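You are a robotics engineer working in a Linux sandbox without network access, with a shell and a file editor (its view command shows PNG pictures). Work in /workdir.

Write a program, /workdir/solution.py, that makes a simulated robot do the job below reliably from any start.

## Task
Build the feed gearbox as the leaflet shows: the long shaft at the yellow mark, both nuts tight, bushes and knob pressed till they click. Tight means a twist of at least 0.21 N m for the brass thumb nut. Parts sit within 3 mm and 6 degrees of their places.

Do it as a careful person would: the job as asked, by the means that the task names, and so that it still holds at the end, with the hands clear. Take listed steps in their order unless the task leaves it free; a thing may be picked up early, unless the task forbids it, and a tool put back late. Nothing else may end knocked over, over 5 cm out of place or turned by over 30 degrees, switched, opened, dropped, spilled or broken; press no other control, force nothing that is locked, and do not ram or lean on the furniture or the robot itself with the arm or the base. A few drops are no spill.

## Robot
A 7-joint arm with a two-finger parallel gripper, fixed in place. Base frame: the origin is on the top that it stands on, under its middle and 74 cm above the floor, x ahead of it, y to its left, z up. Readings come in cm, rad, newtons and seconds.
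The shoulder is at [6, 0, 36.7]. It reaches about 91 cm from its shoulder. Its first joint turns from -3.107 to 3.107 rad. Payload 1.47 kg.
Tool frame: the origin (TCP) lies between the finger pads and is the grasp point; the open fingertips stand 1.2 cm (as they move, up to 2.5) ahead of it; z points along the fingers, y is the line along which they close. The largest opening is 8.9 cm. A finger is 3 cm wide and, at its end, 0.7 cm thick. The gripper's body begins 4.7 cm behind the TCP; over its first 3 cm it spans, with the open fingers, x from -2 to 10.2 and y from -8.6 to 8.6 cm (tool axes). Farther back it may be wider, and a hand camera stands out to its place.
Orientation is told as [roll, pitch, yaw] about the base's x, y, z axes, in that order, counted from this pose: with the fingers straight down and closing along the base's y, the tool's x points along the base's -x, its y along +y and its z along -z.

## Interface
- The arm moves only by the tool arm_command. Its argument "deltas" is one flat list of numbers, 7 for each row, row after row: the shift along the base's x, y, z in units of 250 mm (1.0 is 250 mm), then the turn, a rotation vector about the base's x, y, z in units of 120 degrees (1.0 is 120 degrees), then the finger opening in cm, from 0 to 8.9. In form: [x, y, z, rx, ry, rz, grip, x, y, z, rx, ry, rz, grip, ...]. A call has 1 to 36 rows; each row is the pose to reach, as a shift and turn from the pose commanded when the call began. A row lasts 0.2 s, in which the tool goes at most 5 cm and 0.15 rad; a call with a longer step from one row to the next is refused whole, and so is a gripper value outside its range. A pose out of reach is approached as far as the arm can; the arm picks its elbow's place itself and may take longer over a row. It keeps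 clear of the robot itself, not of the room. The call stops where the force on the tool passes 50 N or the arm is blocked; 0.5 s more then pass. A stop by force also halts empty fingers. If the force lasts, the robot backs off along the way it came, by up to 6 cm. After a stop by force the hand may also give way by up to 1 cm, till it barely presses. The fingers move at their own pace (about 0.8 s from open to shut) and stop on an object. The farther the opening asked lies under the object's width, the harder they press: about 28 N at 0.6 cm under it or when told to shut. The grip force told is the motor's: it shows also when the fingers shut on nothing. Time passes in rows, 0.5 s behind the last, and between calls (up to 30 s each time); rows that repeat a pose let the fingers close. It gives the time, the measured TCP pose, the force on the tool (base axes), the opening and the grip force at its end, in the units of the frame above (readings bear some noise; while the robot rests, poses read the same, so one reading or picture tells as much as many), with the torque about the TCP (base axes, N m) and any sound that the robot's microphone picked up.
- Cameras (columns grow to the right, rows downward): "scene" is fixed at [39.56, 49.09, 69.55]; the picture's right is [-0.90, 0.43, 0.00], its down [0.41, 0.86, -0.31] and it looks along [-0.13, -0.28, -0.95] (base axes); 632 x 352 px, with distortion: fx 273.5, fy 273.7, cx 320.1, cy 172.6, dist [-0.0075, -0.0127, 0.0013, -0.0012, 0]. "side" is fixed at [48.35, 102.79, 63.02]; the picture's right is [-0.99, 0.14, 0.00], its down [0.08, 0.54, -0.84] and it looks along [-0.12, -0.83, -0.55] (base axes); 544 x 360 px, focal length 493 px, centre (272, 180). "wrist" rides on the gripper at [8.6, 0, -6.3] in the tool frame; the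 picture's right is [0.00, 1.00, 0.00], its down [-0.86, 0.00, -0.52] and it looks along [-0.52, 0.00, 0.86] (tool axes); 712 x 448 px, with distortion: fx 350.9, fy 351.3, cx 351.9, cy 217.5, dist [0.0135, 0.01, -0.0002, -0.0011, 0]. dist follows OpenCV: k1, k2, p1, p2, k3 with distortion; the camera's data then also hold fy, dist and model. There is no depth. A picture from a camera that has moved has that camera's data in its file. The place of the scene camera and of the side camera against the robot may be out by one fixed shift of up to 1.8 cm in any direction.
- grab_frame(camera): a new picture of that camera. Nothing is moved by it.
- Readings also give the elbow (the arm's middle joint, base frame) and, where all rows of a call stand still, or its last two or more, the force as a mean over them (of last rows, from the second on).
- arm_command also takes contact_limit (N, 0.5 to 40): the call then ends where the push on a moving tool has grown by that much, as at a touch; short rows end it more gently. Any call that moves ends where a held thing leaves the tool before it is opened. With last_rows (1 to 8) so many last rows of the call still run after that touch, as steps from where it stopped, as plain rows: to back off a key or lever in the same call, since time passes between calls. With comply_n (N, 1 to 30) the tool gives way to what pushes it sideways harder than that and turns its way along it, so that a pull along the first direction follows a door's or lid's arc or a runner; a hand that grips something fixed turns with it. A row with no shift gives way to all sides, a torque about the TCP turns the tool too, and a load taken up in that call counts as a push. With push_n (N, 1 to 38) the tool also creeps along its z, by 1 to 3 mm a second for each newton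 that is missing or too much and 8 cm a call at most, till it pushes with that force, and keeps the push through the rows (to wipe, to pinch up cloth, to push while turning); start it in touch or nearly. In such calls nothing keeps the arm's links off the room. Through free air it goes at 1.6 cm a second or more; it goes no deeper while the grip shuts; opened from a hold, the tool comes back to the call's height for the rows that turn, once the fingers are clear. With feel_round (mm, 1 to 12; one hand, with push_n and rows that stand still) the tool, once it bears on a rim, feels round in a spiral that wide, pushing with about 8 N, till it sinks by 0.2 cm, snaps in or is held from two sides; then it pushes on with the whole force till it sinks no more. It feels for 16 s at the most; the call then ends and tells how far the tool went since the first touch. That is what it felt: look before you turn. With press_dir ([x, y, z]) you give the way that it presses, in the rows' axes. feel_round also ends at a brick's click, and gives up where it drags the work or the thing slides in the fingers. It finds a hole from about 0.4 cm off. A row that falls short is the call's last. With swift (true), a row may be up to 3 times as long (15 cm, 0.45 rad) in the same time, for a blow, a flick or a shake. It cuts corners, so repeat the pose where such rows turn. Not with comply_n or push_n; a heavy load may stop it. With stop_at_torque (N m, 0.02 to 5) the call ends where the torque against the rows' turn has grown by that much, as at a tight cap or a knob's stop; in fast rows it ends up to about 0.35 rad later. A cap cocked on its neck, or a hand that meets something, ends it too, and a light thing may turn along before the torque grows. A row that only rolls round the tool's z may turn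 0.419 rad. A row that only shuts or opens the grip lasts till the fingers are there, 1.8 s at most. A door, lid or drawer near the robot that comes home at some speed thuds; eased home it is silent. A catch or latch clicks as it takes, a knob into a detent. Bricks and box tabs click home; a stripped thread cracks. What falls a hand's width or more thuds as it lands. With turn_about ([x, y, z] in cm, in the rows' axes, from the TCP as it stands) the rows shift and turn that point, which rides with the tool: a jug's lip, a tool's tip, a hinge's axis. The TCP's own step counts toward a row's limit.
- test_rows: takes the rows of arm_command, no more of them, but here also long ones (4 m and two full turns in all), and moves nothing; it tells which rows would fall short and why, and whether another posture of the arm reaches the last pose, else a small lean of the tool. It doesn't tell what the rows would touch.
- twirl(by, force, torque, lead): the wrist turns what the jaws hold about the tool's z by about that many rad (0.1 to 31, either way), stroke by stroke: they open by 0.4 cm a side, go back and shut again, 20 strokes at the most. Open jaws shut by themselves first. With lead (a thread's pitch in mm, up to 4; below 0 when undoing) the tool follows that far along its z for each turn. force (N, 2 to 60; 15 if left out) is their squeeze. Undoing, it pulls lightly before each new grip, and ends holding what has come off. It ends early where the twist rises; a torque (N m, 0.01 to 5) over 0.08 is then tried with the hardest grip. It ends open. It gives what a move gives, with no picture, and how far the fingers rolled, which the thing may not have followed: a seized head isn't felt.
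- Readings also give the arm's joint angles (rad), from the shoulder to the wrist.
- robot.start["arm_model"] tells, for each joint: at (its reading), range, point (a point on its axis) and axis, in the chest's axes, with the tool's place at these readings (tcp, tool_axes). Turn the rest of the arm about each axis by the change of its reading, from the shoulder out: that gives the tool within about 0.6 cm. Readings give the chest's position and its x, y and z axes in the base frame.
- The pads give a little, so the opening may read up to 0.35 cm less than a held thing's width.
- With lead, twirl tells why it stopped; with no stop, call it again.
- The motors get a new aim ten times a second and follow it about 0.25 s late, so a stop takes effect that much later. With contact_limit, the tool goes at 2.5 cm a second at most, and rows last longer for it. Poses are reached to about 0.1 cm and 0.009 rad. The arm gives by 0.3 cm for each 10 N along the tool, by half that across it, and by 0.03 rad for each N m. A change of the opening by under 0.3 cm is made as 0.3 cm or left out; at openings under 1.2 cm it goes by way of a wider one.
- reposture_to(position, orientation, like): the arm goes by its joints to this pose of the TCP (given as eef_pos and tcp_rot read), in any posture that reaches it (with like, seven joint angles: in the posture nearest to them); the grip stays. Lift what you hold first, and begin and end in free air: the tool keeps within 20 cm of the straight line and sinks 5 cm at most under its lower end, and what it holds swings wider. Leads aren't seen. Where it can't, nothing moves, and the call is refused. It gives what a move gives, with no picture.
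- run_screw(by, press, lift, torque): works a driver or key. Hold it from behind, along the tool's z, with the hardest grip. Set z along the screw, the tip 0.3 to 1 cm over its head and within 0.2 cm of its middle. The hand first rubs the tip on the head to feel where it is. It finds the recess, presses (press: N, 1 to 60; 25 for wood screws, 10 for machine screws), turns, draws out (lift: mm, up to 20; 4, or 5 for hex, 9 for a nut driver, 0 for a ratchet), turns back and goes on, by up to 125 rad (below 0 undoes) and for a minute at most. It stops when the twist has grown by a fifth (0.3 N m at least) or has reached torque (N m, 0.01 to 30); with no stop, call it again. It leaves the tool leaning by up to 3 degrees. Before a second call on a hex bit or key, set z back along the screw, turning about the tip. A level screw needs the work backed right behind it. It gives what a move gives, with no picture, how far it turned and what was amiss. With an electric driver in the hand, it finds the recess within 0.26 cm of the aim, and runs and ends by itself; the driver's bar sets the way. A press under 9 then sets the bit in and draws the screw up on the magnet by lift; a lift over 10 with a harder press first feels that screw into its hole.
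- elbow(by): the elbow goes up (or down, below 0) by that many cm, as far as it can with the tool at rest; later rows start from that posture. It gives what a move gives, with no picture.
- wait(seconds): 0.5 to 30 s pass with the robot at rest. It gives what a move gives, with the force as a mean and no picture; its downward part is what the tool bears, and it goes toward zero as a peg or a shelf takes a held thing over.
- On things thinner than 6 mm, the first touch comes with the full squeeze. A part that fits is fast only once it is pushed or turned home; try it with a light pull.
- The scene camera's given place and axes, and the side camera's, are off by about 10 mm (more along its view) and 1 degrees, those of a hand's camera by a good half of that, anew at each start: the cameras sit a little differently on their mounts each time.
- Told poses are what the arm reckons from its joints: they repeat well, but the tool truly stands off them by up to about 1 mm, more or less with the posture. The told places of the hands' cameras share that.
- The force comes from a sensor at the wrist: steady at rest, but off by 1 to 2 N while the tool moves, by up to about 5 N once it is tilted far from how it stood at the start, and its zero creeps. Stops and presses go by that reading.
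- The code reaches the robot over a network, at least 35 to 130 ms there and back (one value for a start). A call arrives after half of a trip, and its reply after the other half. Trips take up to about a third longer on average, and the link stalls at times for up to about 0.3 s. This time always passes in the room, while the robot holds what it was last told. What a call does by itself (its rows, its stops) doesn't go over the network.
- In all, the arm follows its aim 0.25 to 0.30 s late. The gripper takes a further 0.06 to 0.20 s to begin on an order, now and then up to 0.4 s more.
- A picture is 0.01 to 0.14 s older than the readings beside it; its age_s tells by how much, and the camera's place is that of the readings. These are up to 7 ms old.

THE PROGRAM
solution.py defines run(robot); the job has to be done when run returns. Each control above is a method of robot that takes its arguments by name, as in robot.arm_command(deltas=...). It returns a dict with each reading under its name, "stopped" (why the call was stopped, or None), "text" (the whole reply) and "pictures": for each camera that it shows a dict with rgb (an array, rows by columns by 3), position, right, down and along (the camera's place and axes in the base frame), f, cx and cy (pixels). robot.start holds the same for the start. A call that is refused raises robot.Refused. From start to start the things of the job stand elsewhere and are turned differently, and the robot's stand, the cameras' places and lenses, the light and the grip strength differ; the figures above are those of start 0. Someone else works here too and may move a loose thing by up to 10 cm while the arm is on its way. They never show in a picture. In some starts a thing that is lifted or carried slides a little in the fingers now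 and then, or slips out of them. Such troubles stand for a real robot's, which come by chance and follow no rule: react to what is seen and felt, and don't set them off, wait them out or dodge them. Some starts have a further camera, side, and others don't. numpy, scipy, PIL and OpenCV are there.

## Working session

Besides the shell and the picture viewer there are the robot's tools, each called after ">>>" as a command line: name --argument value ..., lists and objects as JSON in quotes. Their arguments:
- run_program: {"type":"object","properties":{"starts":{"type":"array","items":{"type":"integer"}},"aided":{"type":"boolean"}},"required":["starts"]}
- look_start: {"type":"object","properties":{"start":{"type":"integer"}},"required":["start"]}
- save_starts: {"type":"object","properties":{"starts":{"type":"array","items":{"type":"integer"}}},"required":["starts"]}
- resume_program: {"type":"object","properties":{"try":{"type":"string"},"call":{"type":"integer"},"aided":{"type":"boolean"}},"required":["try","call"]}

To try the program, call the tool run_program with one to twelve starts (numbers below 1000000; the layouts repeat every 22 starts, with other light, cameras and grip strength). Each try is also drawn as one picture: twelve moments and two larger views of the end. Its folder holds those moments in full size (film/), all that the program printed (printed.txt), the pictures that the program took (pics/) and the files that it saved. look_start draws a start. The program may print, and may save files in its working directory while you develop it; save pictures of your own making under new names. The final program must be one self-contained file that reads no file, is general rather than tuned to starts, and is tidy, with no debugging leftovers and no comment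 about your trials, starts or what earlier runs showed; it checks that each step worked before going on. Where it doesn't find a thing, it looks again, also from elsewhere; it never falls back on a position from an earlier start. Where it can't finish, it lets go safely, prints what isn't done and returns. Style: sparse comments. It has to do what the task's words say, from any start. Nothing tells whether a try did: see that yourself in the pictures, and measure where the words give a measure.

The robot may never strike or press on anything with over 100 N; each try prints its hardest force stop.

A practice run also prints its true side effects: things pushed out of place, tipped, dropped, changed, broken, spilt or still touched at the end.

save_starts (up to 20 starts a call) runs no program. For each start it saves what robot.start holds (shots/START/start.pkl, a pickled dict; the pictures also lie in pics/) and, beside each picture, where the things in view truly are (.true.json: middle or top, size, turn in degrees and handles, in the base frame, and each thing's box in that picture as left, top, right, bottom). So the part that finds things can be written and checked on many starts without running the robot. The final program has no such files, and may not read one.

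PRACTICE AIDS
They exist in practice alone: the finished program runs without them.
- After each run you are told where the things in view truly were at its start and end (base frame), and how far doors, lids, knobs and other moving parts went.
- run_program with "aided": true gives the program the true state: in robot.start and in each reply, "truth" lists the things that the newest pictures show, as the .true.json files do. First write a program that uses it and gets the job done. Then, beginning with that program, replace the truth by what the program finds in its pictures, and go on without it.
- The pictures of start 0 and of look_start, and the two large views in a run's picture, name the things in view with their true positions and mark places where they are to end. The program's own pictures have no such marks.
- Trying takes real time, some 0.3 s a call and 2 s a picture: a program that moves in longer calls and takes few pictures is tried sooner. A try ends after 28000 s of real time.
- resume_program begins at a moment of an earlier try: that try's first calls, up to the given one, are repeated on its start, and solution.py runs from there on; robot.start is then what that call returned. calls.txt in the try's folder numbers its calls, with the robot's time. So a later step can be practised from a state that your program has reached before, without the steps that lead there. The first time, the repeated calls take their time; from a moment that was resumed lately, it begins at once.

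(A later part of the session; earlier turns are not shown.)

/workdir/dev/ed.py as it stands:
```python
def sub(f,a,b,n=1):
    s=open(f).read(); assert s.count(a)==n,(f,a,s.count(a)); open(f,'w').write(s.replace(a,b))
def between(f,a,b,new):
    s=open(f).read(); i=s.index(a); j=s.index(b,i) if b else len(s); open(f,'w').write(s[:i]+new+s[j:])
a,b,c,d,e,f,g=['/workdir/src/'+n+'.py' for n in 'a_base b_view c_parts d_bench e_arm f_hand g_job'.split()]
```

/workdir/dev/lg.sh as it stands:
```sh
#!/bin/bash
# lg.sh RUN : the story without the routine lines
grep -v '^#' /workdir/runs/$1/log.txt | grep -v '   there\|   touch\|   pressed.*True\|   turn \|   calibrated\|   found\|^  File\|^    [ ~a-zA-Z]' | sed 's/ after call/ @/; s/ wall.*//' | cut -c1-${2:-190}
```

View /workdir/runs/026_start76/film.png

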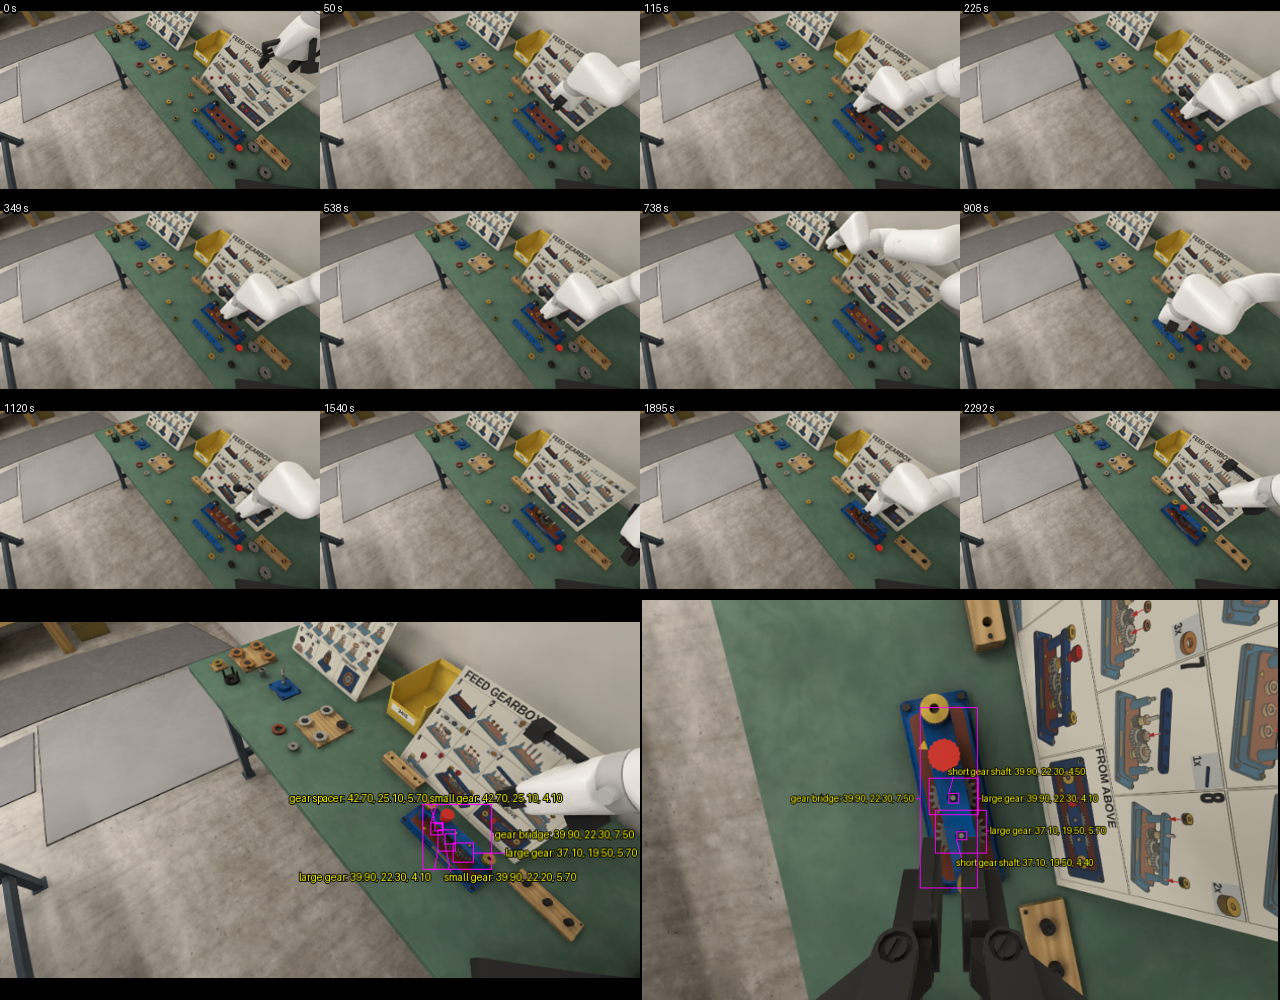

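```bash
cd /workdir && dev/lg.sh 026_start76 | grep -E "====|sink|TROUBLE|aside|parked" | awk '/sink/{printf "%s%s%s ", $3,$4,$5; next} {print ""; printf "%s: ", $0}' | cut -c1-400 | head -28; grep -B4 -A3 "arm was stopped" runs/026_start70/log.txt | cut -c1-300; n=$(grep -n "sink 1.05" runs/026_start76/log.txt | sed -n 2p | cut -d: -f1); sed -n "$((n-8)),$((n+12))p" runs/026_start76/log.txt | cut -c1-200
```

```text
==== step 0 bush @ 41: 
   aside -0.07: 1.08[4.16,-0.07] 
==== step 1 bush @ 75: 
   aside -0.07: 2.53[0.087,-0.014] 2.47[0.189,-0.08] 2.56[-0.047,0.063] 2.47[0.155,-0.137] 2.55[0.143,0.042] 2.50[0.039,-0.045] 2.52[0.022,0.023] 2.36[0.439,-0.159] 2.57[-0.293,0.199] 2.39[0.401,-0.204] 2.50[0.234,-0.007] 2.52[-0.156,-0.053] 2.56[-0.098,0.178] 
   TROUBLE the bush does not go into its place: 0.05[15.97,9.02] 
   parked bush 0.00 0.11: 
   aside -0.08: 2.52[0.12,-0.051] 2.49[0.199,-0.083] 2.54[-0.039,-0.029] 2.48[0.177,-0.109] 2.49[0.223,-0.05] 2.53[0.012,-0.025] 2.50[0.118,-0.004] 2.40[0.363,-0.124] 2.54[-0.15,0.058] 2.50[0.289,-0.197] 2.49[0.362,-0.01] 2.56[-0.143,-0.119] 2.59[-0.045,0.188] 
   TROUBLE the bush does not go into its place: 0.08[-0.0,18.0] 
   parked bush 0.00 0.11: 
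   aside -0.08: 2.52[0.142,-0.012] 2.47[0.126,-0.028] 2.50[0.027,-0.007] 2.48[0.263,-0.089] 2.53[0.154,0.031] 2.47[0.132,-0.049] 2.53[0.033,0.024] 2.37[0.463,-0.115] 2.58[-0.159,0.206] 2.40[0.341,-0.168] 2.40[0.328,-0.092] 2.51[-0.054,0.015] 2.57[-0.075,0.127] 
   TROUBLE the bush does not go into its place: 0.08[18.04,3.02] 
   parked bush 0.00 0.00: 
   aside -0.09: 2.50[0.113,-0.007] 1.06[0.104,-0.036] 
==== step 2 bush @ 448: 0.02[16.06,9.05] 
   parked bush 0.00 31.91: 
   aside -0.09: 2.56[-4.0,0.03] 2.49[-3.8,-0.09] 2.58[-4.21,0.15] 2.51[-3.85,-0.11] 2.58[-4.02,0.14] 2.53[-4.05,-0.04] 2.56[-4.09,0.09] 2.41[-3.7,-0.1] 2.61[-4.25,0.18] 2.49[-3.84,-0.15] 2.54[-3.8,0.05] 2.53[-4.18,0.01] 2.56[-4.19,0.16] 
   TROUBLE the bush does not go into its place: 0.10[0.0,17.98] 
   parked bush 0.00 0.00: 
   aside -0.09: 1.12[-3.91,-0.02] 
==== step 3 long shaft @ 624: 
   aside -0.09: 1.01[3.97,0.0] 
==== step 4 short shaft @ 648: 
   aside -0.08: 1.01[-0.015,-0.034] 
==== step 5 short shaft @ 672: 
   aside -0.08: 0.98[-3.97,-0.01] 
==== step 6 small gear @ 695: 
   aside -0.08: 4.61[4.03,0.02] 3.28[4.05,-0.03] 
#375 arm_  t666 p[71.6, 1.64, 2.89] yaw-179.9 F[0.1, 0.3, 0.0] Tz0.0 w1.95 q 
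#376 arm_ {'contact_limit': 14} t667 p[71.58, 1.66, 5.29] yaw-179.9 F[0.2, 0.4, -0.5] Tz0.0 w1.95 q 
#377 arm_  t669 p[71.55, 1.62, 15.38] yaw-179.9 F[0.3, 0.4, -0.5] Tz0.0 w1.95 q 
#378 repo  t671 p[62.9, -4.81, 15.92] yaw171.4 F[0.1, -1.0, -0.7] Tz-0.01 w1.25 q-0.1 0.5 -0.0 1.8 0.0 0.8 0.1 heard: thud | stopped: the held thing left the tool
   TROUBLE the arm was stopped on its way
#379 arm_  t672 p[62.98, -4.38, 15.87] yaw171.9 F[0.1, 0.4, -0.3] Tz0.0 w1.91 q 
#380 arm_  t674 p[63.01, -4.46, 17.42] yaw171.9 F[0.3, 0.4, -0.4] Tz-0.01 w1.91 q 
#381 arm_  t675 p[63.01, -4.46, 17.39] yaw171.9 F[0.2, 0.3, -0.3] Tz0.0 w1.91 q 
#89 repo  t156 p[39.86, 22.26, 16.66] yaw-149.8 F[0.1, 0.3, -0.2] Tz-0.01 w2.4 q0.6 0.1 -0.0 2.5 0.0 0.6 0.0 
#90 arm_  t156 p[39.89, 22.3, 16.65] yaw-149.7 F[0.1, 0.2, -0.2] Tz-0.01 w2.4 q 
#91 look 18
   hold 0.00 0.00 0.00 0.53
   aside -0.07
#92 arm_ {'contact_limit': 8} t161 p[39.9, 22.3, 7.46] yaw-150.2 F[0.0, -0.1, -0.3] Tz-0.01 w2.4 q 
#93 arm_ {'contact_limit': 3} t163 p[39.93, 22.32, 6.69] yaw-150.2 F[0.2, -0.1, 0.0] Tz-0.01 w2.4 q stopped in row 6: TOUCH
#94 arm_ {'contact_limit': 6} t164 p[39.98, 22.33, 6.67] yaw-150.2 F[-0.2, -0.2, 0.1] Tz-0.01 w2.4 q stopped in row 3: TOUCH
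   sink 1.05 2.53 [0.087, -0.014]
#95 arm_ {'contact_limit': 6} t166 p[39.91, 22.34, 6.9] yaw-149.7 F[0.3, 0.2, -0.4] Tz-0.01 w2.4 q 
#96 arm_ {'contact_limit': 6} t167 p[40.06, 22.34, 6.87] yaw-149.7 F[0.1, 0.0, -0.4] Tz-0.01 w2.4 q 
#97 arm_ {'contact_limit': 3} t168 p[40.11, 22.35, 6.62] yaw-149.7 F[0.3, -0.2, -0.1] Tz0.0 w2.4 q stopped in row 6: TOUCH
#98 arm_ {'contact_limit': 6} t170 p[40.13, 22.36, 6.61] yaw-149.7 F[0.1, 0.0, 0.3] Tz0.0 w2.4 q stopped in row 5: TOUCH
   sink 1.05 2.47 [0.189, -0.08]
#99 arm_ {'contact_limit': 6} t171 p[40.09, 22.32, 6.81] yaw-150.2 F[0.1, 0.0, -0.4] Tz-0.01 w2.4 q 
#100 arm_ {'contact_limit': 6} t172 p[39.88, 22.32, 6.8] yaw-150.2 F[0.1, 0.0, -0.5] Tz0.0 w2.4 q 
#101 arm_ {'contact_limit': 3} t174 p[39.8, 22.3, 6.71] yaw-150.2 F[0.3, 0.0, 0.1] Tz-0.01 w2.4 q stopped in row 3: TOUCH
#102 arm_ {'contact_limit': 6} t175 p[39.83, 22.29, 6.7] yaw-150.2 F[0.0, -0.2, 0.7] Tz0.0 w2.4 q stopped in row 4: TOUCH
   sink 1.05 2.56 [-0.047, 0.063]
#103 arm_ {'contact_limit': 6} t176 p[39.84, 22.32, 6.85] yaw-150.2 F[0.0, 0.0, -0.5] Tz-0.01 w2.4 q 
#104 arm_ {'contact_limit': 6} t178 p[40.07, 22.26, 6.83] yaw-150.2 F[0.0, 0.1, -0.3] Tz0.0 w2.4 q 
```

```bash
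cd /workdir && python dev/rel.py 026_start76 026_start70 026_start72 026_start73 026_start74 026_start77; grep -E "calibrated" runs/026_start76/log.txt; dev/lg.sh 026_start76 | grep -A1 "grasp bush" | head -30 | grep -v "^--" | paste - - | cut -c1-160
```

```text
026_start76
   15 housing [-0.008 -0.035] 120 0.11 part [0.007 0.057] 0.57 => [-0.015 -0.092] hd 165 | 1 ['1.08 [4.16, -0.07]'] 
   18 housing [-0.    -0.006] 103 0.07 part [-0.039  0.032] 0.58 => [ 0.039 -0.038] hd 165 | 13 ['2.53 [0.087, -0.014]'] ['2.56 [-0.098, 0.178]']
   33 housing [ 0.006 -0.002] 103 0.08 part [-0.039  0.018] 0.58 => [ 0.045 -0.02 ] hd 165 | 13 ['2.52 [0.12, -0.051]'] ['2.59 [-0.045, 0.188]']
   48 housing [0.025 0.001] 104 0.08 part [-0.042  0.007] 0.58 => [ 0.067 -0.006] hd 165 | 13 ['2.52 [0.142, -0.012]'] ['2.57 [-0.075, 0.127]']
   63 housing [ 0.015 -0.003] 103 0.09 part [-0.014 -0.   ] 0.57 => [ 0.03  -0.003] hd 165 | 2 ['2.50 [0.113, -0.007]'] ['1.06 [0.104, -0.036]']
   72 housing [0.008 0.001] 77 0.1 part [-0.042  0.014] 0.61 => [ 0.051 -0.013] hd 165 | 13 ['2.56 [-4.0, 0.03]'] ['2.56 [-4.19, 0.16]']
   87 housing [0.024 0.005] 78 0.12 part [0.007 0.   ] 0.63 => [0.017 0.005] hd 165 | 1 ['1.12 [-3.91, -0.02]'] 
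026_start70
   15 housing [0.02  0.014] 115 0.09 part [-0.02 -0.02] 0.61 => [0.04  0.034] hd 165 | 1 ['1.12 [4.03, 0.01]'] 
   18 housing [-0.003  0.017] 101 0.09 part [-0.01  0.01] 0.59 => [0.007 0.007] hd 165 | 1 ['1.15 [0.0, -0.009]'] 
   44 housing [-0.03   0.022] 75 0.12 part [-0.035  0.02 ] 0.63 => [0.005 0.002] hd 165 | 1 ['1.10 [-3.94, 0.02]'] 
026_start72
   15 housing [0.001 0.019] 98 0.08 part [0.003 0.039] 0.6 => [-0.003 -0.02 ] hd 180 | 1 ['1.11 [4.04, 0.03]'] 
   18 housing [ 0.018 -0.015] 94 0.1 part [-0.011 -0.025] 0.56 => [0.028 0.009] hd -180 | 1 ['1.11 [0.046, 0.016]'] 
   27 housing [-0.007 -0.007] 74 0.08 part [0.014 0.007] 0.63 => [-0.021 -0.014] hd 180 | 1 ['1.11 [-3.96, 0.02]'] 
026_start73
   17 housing [-0.003 -0.   ] 110 0.09 part [0.    0.042] 0.58 => [-0.003 -0.043] hd 165 | 1 ['1.12 [4.0, -0.03]'] 
   20 housing [ 0.017 -0.   ] 101 0.05 part [-0.025 -0.018] 0.57 => [0.042 0.017] hd 165 | 1 ['1.12 [0.007, -0.043]'] 
   29 housing [-0.001 -0.006] 75 0.07 part [-0.078  0.014] 0.59 => [ 0.077 -0.02 ] hd 165 | 1 ['1.09 [-3.98, -0.04]'] 
026_start74
   15 housing [ 0.017 -0.012] 123 0.07 part [-0.025 -0.045] 0.57 => [0.042 0.033] hd 165 | 1 ['1.11 [4.01, -0.0]'] 
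   18 housing [-0.012 -0.002] 104 0.08 part [-0.025 -0.05 ] 0.58 => [0.013 0.048] hd 165 | 1 ['1.13 [0.026, -0.047]'] 
   27 housing [ 0.006 -0.031] 77 0.06 part [-0.02  -0.025] 0.6 => [ 0.026 -0.006] hd 165 | 1 ['1.09 [-3.98, -0.02]'] 
026_start77
   15 housing [-0.021 -0.008] 117 0.07 part [-0.007  0.078] 0.63 => [-0.014 -0.086] hd 165 | 1 ['1.09 [4.02, 0.02]'] 
   18 housing [0.026 0.003] 104 0.1 part [-0.025  0.004] 0.63 => [ 0.051 -0.001] hd 165 | 1 ['1.10 [0.079, -0.022]'] 
   21 housing [-0.025  0.003] 76 0.05 part [-0.028  0.   ] 0.59 => [0.003 0.003] hd 165 | 1 ['1.10 [-3.99, 0.0]'] 
   calibrated [0.169, -0.094, -1.117, -0.005, 0.007, 0.004] [39.84, 22.36, 0.0] 45.01 0.13
   calibrated [0.11, -0.203, -1.134, -0.008, 0.009, 0.004] [39.85, 22.33, 0.0] 44.99 0.13
   grasp bush [43.94, 36.66, 4.14] -140.00 0.00 3.50 0.67 2.40	   locate bush [0.055, 0.02, 0.0] 0.00 0.64
   grasp bush [53.47, 39.53, 4.14] -140.00 0.00 3.50 0.67 2.40	   locate bush [0.08, 0.06, 0.0] 0.00 0.65
   grasp bush [44.2, 39.51, 4.14] -130.00 0.00 3.50 0.67 2.40	   locate bush [0.07, 0.055, -0.0] 0.00 0.65
   grasp bush [26.58, 34.18, 4.14] -120.00 0.00 3.50 0.67 2.40	   locate bush [0.045, 0.015, -0.0] 0.00 0.64
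   grasp bush [49.61, 36.46, 4.14] -140.00 0.00 3.50 0.67 2.40	   locate bush [0.05, 0.045, 0.0] 0.00 0.65
   grasp bush [75.01, 42.75, 4.18] -150.00 32.00 3.50 0.57 2.40	   locate bush [0.015, 0.04, 0.0] 0.00 0.73
   grasp bush [44.81, 40.08, 4.14] -130.00 0.00 3.50 0.67 2.40	   locate bush [0.045, 0.035, -0.0] 0.00 0.65
   grasp bush [26.79, 34.51, 4.14] -120.00 0.00 3.50 0.67 2.40	   locate bush [0.035, 0.02, -0.0] 0.00 0.64
```

```bash
cd /workdir; ls; wc -l src/*.py; cat dev/build.sh; cat ed.py
```

```text
dev
old
pics
runs
shots
solution.py
src
start0
v
  109 src/a_base.py
  224 src/b_view.py
  384 src/c_parts.py
  272 src/d_bench.py
  117 src/e_arm.py
  401 src/f_hand.py
  413 src/g_job.py
 1920 total
#!/bin/bash
# build.sh LAST DROPS [RUN FIRST]
cd /workdir; cat src/*.py > solution.py; echo "LAST=$1; DROPS=$2; RESUME='$3'; FIRST=${4:-0}; OVER=${OVER:-0}" >> solution.py; cat dev/tail.py $HOOK >> solution.py
python -c "import ast;ast.parse(open('solution.py').read())"; [ -n "$3" ] && grep "==== step $4 " runs/$3/log.txt; truecat: ed.py: No such file or directory
```

```bash
cd /workdir; cat src/g_job.py
```

```text
# Heights of each part's bottom: where it ends, and where it first meets its place.
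Step = namedtuple('Step', 'kind at seat entry')
LOWER, UPPER, SHOULDERS = 3.3, 4.9, 6.5
TIPS = {A: 10.0, B: 7.9, C: 7.9}
STEPS = ([Step(BUSH, at, 1.05, PLATE_Z) for at in (A, B, C)]
         + [Step(kind, at, 1.02, LOWER) for kind, at in ((LONG_SHAFT, A), (SHORT_SHAFT, B), (SHORT_SHAFT, C))]
         + [Step(kind, at, LOWER, TIPS[at]) for kind, at in ((SMALL_GEAR, A), (LARGE_GEAR, B), (SPACER, C))]
         + [Step(kind, at, UPPER, TIPS[at]) for kind, at in ((SPACER, A), (SMALL_GEAR, B), (LARGE_GEAR, C))]
         + [Step(WASHER, at, SHOULDERS, TIPS[at]) for at in (A, B, C)]
         + [Step(BRIDGE, B, 7.0, TIPS[A])] + [Step(NUT, at, 8.0, 8.7) for at in STUDS] + [Step(KNOB, A, 8.72, TIPS[A])])
LOOSE = (BUSH, SPACER, NUT, KNOB, SMALL_GEAR, LARGE_GEAR, BRIDGE)
DRIVEN = (BUSH, NUT, KNOB)
SURVEY = ((-24, 10), (-6, 12), (12, 12), (30, 10), (30, -8), (10, -8), (-8, -8), (-28, -8))
AROUND = ((0, 95), (80, 59), (0, 55), (-80, 59))
SHIFTS = ((-0.14, 0), (0.14, 0), *product((-0.07, 0.07), (0.12, -0.12)), (-0.28, 0), (0.28, 0),
          *product((-0.22, 0.22), (0.17, -0.17)), *product((0.42, -0.42, 0.6, -0.6, 0.8, -0.8), [0]))
TWISTS = (3, -3, 6, -6, 9, -9, 14, -14, 20, -20, 27, -27)
NUT_TORQUE, NUT_PITCH_MM = 0.3, 1.25
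PARKING_COST, ATTEMPTS = 3.0, 16
SURE, LIKELY, FAINT = 0.68, 0.56, 0.42


def turns_of(pose, count=24):
    return [pose @ upright(0, 0, 0, 2 * PI * i / count) for i in range(count)]


class Job:
    def __init__(self, robot):
        self.arm = Arm(robot)
        self.hand = Hand(self.arm, Bench(ORIGIN))
        self.fitted, self.first_views, self.parkings = {}, [], []

    @property
    def bench(self):
        return self.hand.bench

    def find_housing(self):
        self.arm.move(self.arm.aim.at_height(max(self.arm.aim.p[2], ABOVE_ALL + 6)))
        for bearing, radius in ((20, 48), (55, 48), (-15, 48), (20, 62), (90, 48), (-50, 48)):
            axes = tool_axes(bearing * DEG + PI, 20 * DEG)
            camera = upright(*SHOULDER[:2], 48, bearing * DEG)(radius, 0, 0)
            if self.hand.try_travel(Pose(camera - axes @ CAMERA_IN_TOOL, axes)):
                view = self.arm.look()
                housing = find_housing(view)
                if housing:
                    return view, housing
        raise Trouble('the housing is nowhere to be seen')

    def calibrate(self, views):
        guesses = [(view, find_housing(view)) for view in views]
        self.arm.mount, housing, misfit = calibrate(*zip(*[pair for pair in guesses if pair[1]]))
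        note('calibrated', self.arm.mount, housing.p, housing.yaw / DEG, misfit)
        for view in views:
            view.correct(self.arm.mount)
        self.hand.bench = Bench(housing)
        return housing

    def survey(self, turn=0.0, pitch=88):
        """Views of the bench round the housing, with further ones where the fingers hid it."""
        housing, views = self.bench.housing, []
        targets = [housing(x, y, 0) for x, y in SURVEY]
        unseen = housing(np.mgrid[-32:35:2, -14:19:2, 1:2].reshape(3, -1).T)
        unseen = unseen[distance(unseen + 7 * UP, STAND[0]) > 3]
        for _ in range(len(SURVEY) + 4):
            if not targets and len(unseen) < 3:
                break
            target = targets.pop(0) if targets else unseen[(cdist(unseen, unseen) < 10).sum(1).argmax()]
            with suppress(Trouble):
                views.append(self.hand.look_at(target, 42, azimuth(target) + PI + turn, pitch))
                steep = norm(views[-1].camera.p - unseen) < 1.3 * views[-1].camera.p[2]
                unseen = unseen[~(steep & views[-1].sees(unseen[:, None] + 2 * circle(6)).all(1))]
        note('surveyed', len(views), len(unseen))
        return views

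    def set_up(self):
        self.arm.grip(0)
        first, housing = self.find_housing()
        self.hand.bench = Bench(housing)
        views = [first] + self.survey()
        housing = self.calibrate(views)
        close = [self.hand.look_at(housing(0, y, PLATE_Z), away, housing.yaw + turn * DEG, pitch) for y, away, turn, pitch
                 in ((5, 25, 180, 68), (-3, 25, 180, 68), (0, 22, 270, 59), (0, 22, 90, 64))]
        self.calibrate(views + close + close)
        bench, self.first_views = self.bench, views[1:]
        for turn in (0.7, -0.7, None):
            bench.fixtures += bench.take_stock(views, set(SOCKETS) - {fixture.kind for fixture in bench.fixtures})
            for part in bench.take_stock(views, set(self.missing()) & set(LOOSE)):
                if part.kind in self.missing():
                    bench.parts.append(part)
            if turn is None or (len(bench.fixtures) == len(SOCKETS) and not set(self.missing()) & set(LOOSE)):
                break
            views += self.survey(turn, 75)
        if len(bench.fixtures) < len(SOCKETS):
            raise Trouble('the shaft rack or the washer strip is nowhere to be seen')
        bench.parts += [Part(kind, fixture.pose @ upright(x, 0, z), home=fixture)
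                        for fixture in bench.fixtures for x, z, kind in SOCKETS[fixture.kind]]
        bench.carve(views)
        note('found', [(p.kind.name, bench.housing.local(p.pose.p)[:2].round(1).tolist()) for p in bench.parts if not p.fitted], 'missing', [k.name for k in self.missing()])

    def missing(self):
        return list(Counter(step.kind for step in STEPS) - Counter(part.kind for part in self.bench.parts))

    def examine(self, spot, kinds):
        """Looks at a spot from several sides. Returns how surely one of these kinds lies there, and the part."""
        away, views = 28 if any(kind.radius > 4 for kind in kinds) else 23, []
        for turn, pitch in AROUND:
            with suppress(Trouble):
                views.append(self.hand.look_at(spot, away, azimuth(spot) + PI + turn * DEG, pitch))
        return self.bench.identify(spot, kinds, views) if len(views) > 1 else (0, None)

    def search(self, turn=0.0):
        """Looks the bench over for parts that are not where they were, and sees how they lie."""
        bench, hand = self.bench, self.hand
        self.arm.grip(0)
        if not hand.route(self.first_views[0].tool):
            hand.rise(ABOVE_ALL)
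        views = self.survey(turn, 75) if turn else [
            self.arm.look() for before in self.first_views if hand.try_travel(before.tool)]
        for part in [part for part in bench.parts if not part.fitted and not part.home]:
            if not bench.still_there(part, views):
                bench.forget(part)
        if not self.missing():
            return
        pairs = [(view, min(self.first_views, key=lambda old: norm(old.camera.p - view.camera.p))) for view in views]
        standing = bench.take_stock(views, set(self.missing()) & set(LOOSE), 0.15)[:4]
        spots = bench.new_things(pairs, self.missing())[:8] + [part.pose(part.kind.middle) for part in standing]
        spots = sorted(spots + bench.last_seen, key=lambda spot: min(
            (norm(spot - place) or 12 for place in bench.last_seen), default=0))
        note('spots', [bench.housing.local(s).round(1).tolist() for s in spots], [k.name for k in self.missing()])
        visited, best = [], (0, None)
        while spots and self.missing() and len(visited) < 14:
            spot = spots.pop(0)
            if all(norm((spot - other)[:2]) > 1.5 for other in visited):
                visited.append(spot)
                score, part = self.examine(spot, self.missing())
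                if score > SURE:
                    bench.add(part)
                elif score > FAINT:
                    spots.insert(0, part.pose(part.kind.middle))
                    best = max(best, (score, part), key=lambda found: found[0])
        if best[0] > LIKELY and best[1].kind in self.missing():
            bench.add(best[1])
        if not self.missing():
            bench.last_seen.clear()
            bench.carve(views)

    def inspect(self, part):
        top = part.pose(0, 0, part.kind.height / (1 if part.standing else 2))
        view = self.hand.look_at(top, 28 if part.kind.bar else 23)
        tag('inspect', part)
        self.bench.locate(part, view, 0.4)
        if part.kind.teeth and part.standing:
            part.pose = face_flat(part.kind, part.pose, view)

    def place(self, step):
        return self.bench.housing @ upright(step.at, 0, step.seat)

    def shaft(self, step):
        return next(part for done, part in self.fitted.items() if done.kind in SHAFTS and done.at == step.at)

    def meshing(self, step, yaw):
        """The nearest yaw at which a gear's teeth fall between those of its mate."""
        for done, mate in self.fitted.items():
            if done.kind.teeth and done.seat == step.seat:
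                line = self.bench.housing.yaw + (0 if step.at > done.at else PI)
                phase = mate.kind.teeth * (mate.pose.yaw - line) + step.kind.teeth * (yaw - line - PI) - PI
                return yaw - wrap(phase) / step.kind.teeth
        return yaw

    def targets(self, step, part, hold):
        """The poses in which a part that is held like this may be let go, with their costs."""
        place = self.place(step).moved(UP * {WASHER: 0.35, BUSH: 0.2, NUT: 0.3}.get(step.kind, 0))
        askew = hold.lean > (0.04 if step.kind is NUT else 17 * DEG) or (step.kind is NUT and abs(hold.p[0]) > 0.15)
        if step.kind in SHAFTS and hold.R[2, 2] < -0.5:
            return [(0, pose) for pose in turns_of(place)]
        if askew or not part.standing:
            return []
        if step.kind.teeth:
            turns = [(yaw, self.meshing(step, yaw)) for yaw in self.shaft(step).pose.yaw + np.arange(6) * PI / 3]
            return [(abs(meshed - yaw) * (20 if step.seat == UPPER else 1), upright(*place.p, meshed))
                    for yaw, meshed in turns]
        return [(0, pose) for pose in turns_of(place, 2 if step.kind.bar else 24)]

    def nudges(self, step, height):
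        """Small changes of a part's pose that may free it where it has caught."""
        along = yawed(self.arm.aim.yaw)[:, :2]
        shifts = [lambda pose, shift=shift: pose.moved(along @ shift) for shift in SHIFTS]
        if height > step.entry - 0.6:
            return shifts[:12] if step.kind is BUSH else shifts
        if step.kind.teeth:
            return [lambda pose, turn=turn: pose @ upright(0, 0, 0, turn * DEG) for turn in TWISTS]
        if step.kind.bar:
            pivot = self.bench.housing @ upright(A, 0)
            return [lambda pose, turn=turn: pivot @ upright(0, 0, 0, turn * DEG) @ pivot.inverse() @ pose
                    for turn in (0.8, -0.8, 1.6, -1.6)]
        return shifts[:6]

    def park(self, step):
        """Puts the held part on an open stretch of the mat, in the way that best suits the next grasp."""
        hand, part, kind = self.hand, self.hand.held, self.hand.held.kind
        neatly, anyhow = list(resting(kind, hand.hold, hand.span)), [(0, lowered(kind, hand.hold, hand.span, 0))]
        part.home, part.stray = None, True

        def option(rank, spot, side, ways):
            yield rank + 8 * sum(norm(spot - used) < 4 for used in self.parkings) + 90 * (ways is anyhow)
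            outward, across, _ = yawed(azimuth(spot)).T
            poses = [(cost, turn @ pose) for cost, pose in ways for turn in turns_of(upright(*spot, azimuth(spot)))]
            cost, target = hand.placing(part, hand.hold, hand.span, [
                (cost + 4 * abs(pose.R[:, 2] @ across), pose) for cost, pose in poses if side * pose.R[:, 2] @ outward > -0.35])
            yield cost
            if target and target.lean > 0.5 and kind is step.kind and kind in SHAFTS:
                flat = kind.laid(target, target.R[:, 2] * [1, 1, 0])
                part.pose = flat.moved(-UP * kind.bottom(flat))
                yield min(self.plan(step, part)[0], 40)
            return target

        choices = product(enumerate(self.bench.open_spots(part)), (1, -1), (neatly, anyhow))
        target = hand.hover_over(ranked(option(*spot, side, ways) for spot, side, ways in choices))
        if target:
            self.parkings.append(target(kind.middle) * [1, 1, 0])
            hand.put(target.moved(UP), 2, 8)
        if not target or hand.sink(target, target.p[2]).p[2] > target.p[2] + 2.2:
            raise Trouble(f'there is no room to put the {kind.name} down')
        note('parked', kind.name, math.acos(np.clip(target.R[2, 2], -1, 1)) / DEG, math.asin((target @ hand.hold.inverse()).R[2, 0]) / DEG)
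        part.pose = target
        hand.let_go()
        self.bench.forget(part)
        self.arm.grip(0)
        score, part = self.examine(target(kind.middle), [kind])
        if score > LIKELY:
            self.bench.add(part)

    def insert(self, step, target):
        """Lowers the held part onto its seat. Returns its pose there, or None if it stays caught."""
        hand, nudges = self.hand, partial(self.nudges, step)
        if step.kind.teeth:
            turn = wrap(self.shaft(step).pose.yaw - target.yaw, PI / 3)
            note('turn', turn / DEG)
            target = target @ upright(0, 0, 0, turn)
            hand.put(target.at_height(step.entry + 0.5))
            target = hand.seat(target, step.seat + 1.62, nudges)
            if not target:
                return None
            target = target @ upright(0, 0, 0, self.meshing(step, target.yaw) - target.yaw)
            hand.put(target.at_height(step.seat + 1.32))
        z = {WASHER: step.seat + 0.6, NUT: step.entry}.get(step.kind, step.seat)
        return hand.seat(target, z, nudges, 1.4 if step.kind in SHAFTS else 0.9 if step.kind is BUSH else 0.5)

    def tighten(self):
        arm = self.arm
        self.hand.held = None
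        for _ in range(4):
            arm.call('twirl', by=31, force=15, torque=NUT_TORQUE, lead=NUT_PITCH_MM)
            arm.opening = arm.width
            if arm.state['stopped']:
                break
        tight = 'torque asked' in (arm.state['stopped'] or '')
        self.hand.rise()
        if not tight:
            raise Trouble('the thumb nut did not come tight')

    def press(self, part):
        usual = azimuth(part.pose.p) + PI
        heading = usual + wrap(self.bench.housing.yaw - usual, PI)
        for _ in range(3):
            self.hand.press(part.pose(0, 0, part.kind.height), heading)
            if self.arm.clicked:
                return
        raise Trouble(f'the {part.kind.name} did not click')

    def plan(self, step, part):
        def later(hold, span):
            parking = min((cost for cost, _ in resting(part.kind, hold, span)), default=math.inf)
            targets = self.targets(step, part, hold) if part.kind is step.kind else []
            return min(PARKING_COST + parking, self.hand.placing(part, hold, span, targets)[0])

        return self.hand.plan_grasp(part, later)

    def make_room(self, step, part):
        """Sets a neighbour aside, or else pushes the part clear."""
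        def gap(other):
            return min(distance(part.pose(part.kind.hull), shape).min() for shape in other.solids())

        others = [other for other in self.bench.parts if other is not part and not (other.fitted or other.home)]
        for other in sorted((other for other in others if gap(other) < 2.5), key=gap):
            self.inspect(other)
            if grasp := self.plan(step, other)[1]:
                self.hand.pick(other, grasp)
                return self.park(step)
        self.hand.shove(part)
        raise Trouble(f'the {part.kind.name} had to be pushed clear')

    def transfer(self, step, part):
        """Takes a part to its place, or else a stage nearer to it. Tells whether it got there."""
        hand = self.hand
        self.inspect(part)
        cost, grasp = self.plan(step, part)
        note('plan', cost)
        if not grasp:
            part.hemmed_in += 1
            if part.hemmed_in > 1:
                self.make_room(step, part)
            return False
        hand.pick(part, grasp)
        for _ in range(2):
            target = hand.hover_over(hand.placings(part, hand.hold, hand.span, self.targets(step, part, hand.hold)))
            if not target:
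                self.park(step)
                return False
            if not hand.has_swivelled():
                break
        hand.put(target.at_height(step.entry + 0.7), 2, 8)
        self.arm.clicked = False
        pose = self.insert(step, target)
        if not pose:
            raise Trouble(f'the {step.kind.name} does not go into its place')
        part.pose, part.home = upright(*self.place(step).p, pose.yaw), None
        if step.kind.teeth:
            self.shaft(step).pose = upright(*self.shaft(step).pose.p, pose.yaw)
        if step.kind is not NUT:
            hand.let_go()
        return True

    def in_place(self, step, part):
        """Whether a part sits on its seat, or over it and ready to be driven home."""
        x, y, z = self.place(step).local(part.pose.p)
        return part.pose.R[2, 2] > 0.995 and math.hypot(x, y) < 0.3 and z < (0.9 if step.kind in DRIVEN else 0.25)

    def confirm(self, part):
        views = (self.hand.look_at(part.pose(part.kind.middle), 24, azimuth(part.pose.p) + PI + turn, 55) if turn
                 else self.arm.look() for turn in (0, 0.8, -0.8))
        if not any(is_at(part.kind, part.pose, view) for view in views):
            raise Trouble(f'the {part.kind.name} is not in its place')
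        tag('fitted', part)

    def attempt(self, step, part):
        seen_there = self.in_place(step, part)
        if not seen_there and not self.transfer(step, part):
            return
        if step.kind is NUT:
            if seen_there:
                grasp = self.hand.plan_grasp(part, lambda hold, _: 0 if self.targets(step, part, hold) else math.inf)[1]
                if not grasp:
                    raise Trouble('the fingers cannot get at the thumb nut')
                self.hand.straddle(part, grasp)
            self.tighten()
        part.pose = upright(*self.place(step).p, part.pose.yaw)
        if step.kind in (BUSH, KNOB):
            self.press(part)
        elif step.kind is NUT or not seen_there:
            self.confirm(part)
        part.fitted, self.fitted[step] = True, part

    def free_hand(self, step):
        """What the hand still holds goes on the mat; what it has lost is noted as last seen under it."""
        hand, part = self.hand, self.hand.held
        if hand.holding():
            hand.put((self.arm.aim @ hand.hold).at_height(HOVER), 1, 15)
            return self.park(step)
        if part:
            pose = self.arm.aim @ hand.hold
            part.pose = pose.at_height(self.bench.ground(pose.p[None])[0])
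            self.bench.forget(part)
        hand.let_go()

    def do(self, step):
        doubtful, turns = None, [0.0, 0.7, -0.7, 1.4]
        self.arm.clicked, self.parkings, self.bench.last_seen = False, [], []
        for _ in range(ATTEMPTS):
            try:
                if doubtful:
                    self.bench.forget(doubtful)
                    self.free_hand(step)
                    doubtful = None
                    self.search()
                parts = [part for part in self.bench.parts if part.kind is step.kind and not part.fitted]
                if not parts and not turns:
                    break
                if not parts:
                    self.search(turns.pop(0))
                    continue
                doubtful = min(parts, key=lambda part: (
                    not self.in_place(step, part), part.hemmed_in, not part.stray, norm(part.pose.p - self.bench.housing.p)))
                self.attempt(step, doubtful)
                doubtful = None
            except (Trouble, self.arm.robot.Refused) as trouble:
                note('TROUBLE', trouble)
            if step in self.fitted:
                return
        raise Trouble(f'the {step.kind.name} could not be fitted')

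    def withdraw(self):
        with suppress(Trouble, self.arm.robot.Refused):
            if self.hand.holding():
                self.free_hand(STEPS[0])
        with suppress(Trouble, self.arm.robot.Refused):
            if self.hand.holding():
                self.hand.put((self.arm.aim @ self.hand.hold).at_height(0), 0.5, 4)
            self.hand.let_go()
            self.hand.look_at(self.bench.housing.p, 38)


def run(robot):
    job = Job(robot)
    try:
        job.set_up()
        for step in STEPS:
            job.do(step)
        print('The gearbox is built.')
    except (Trouble, robot.Refused) as trouble:
        left = Counter(step.kind.name for step in STEPS if step not in job.fitted)
        print(f'Stopped, as {trouble}. Not fitted:', ', '.join(f'{count} x {name}' for name, count in left.items()))
    job.withdraw()
```

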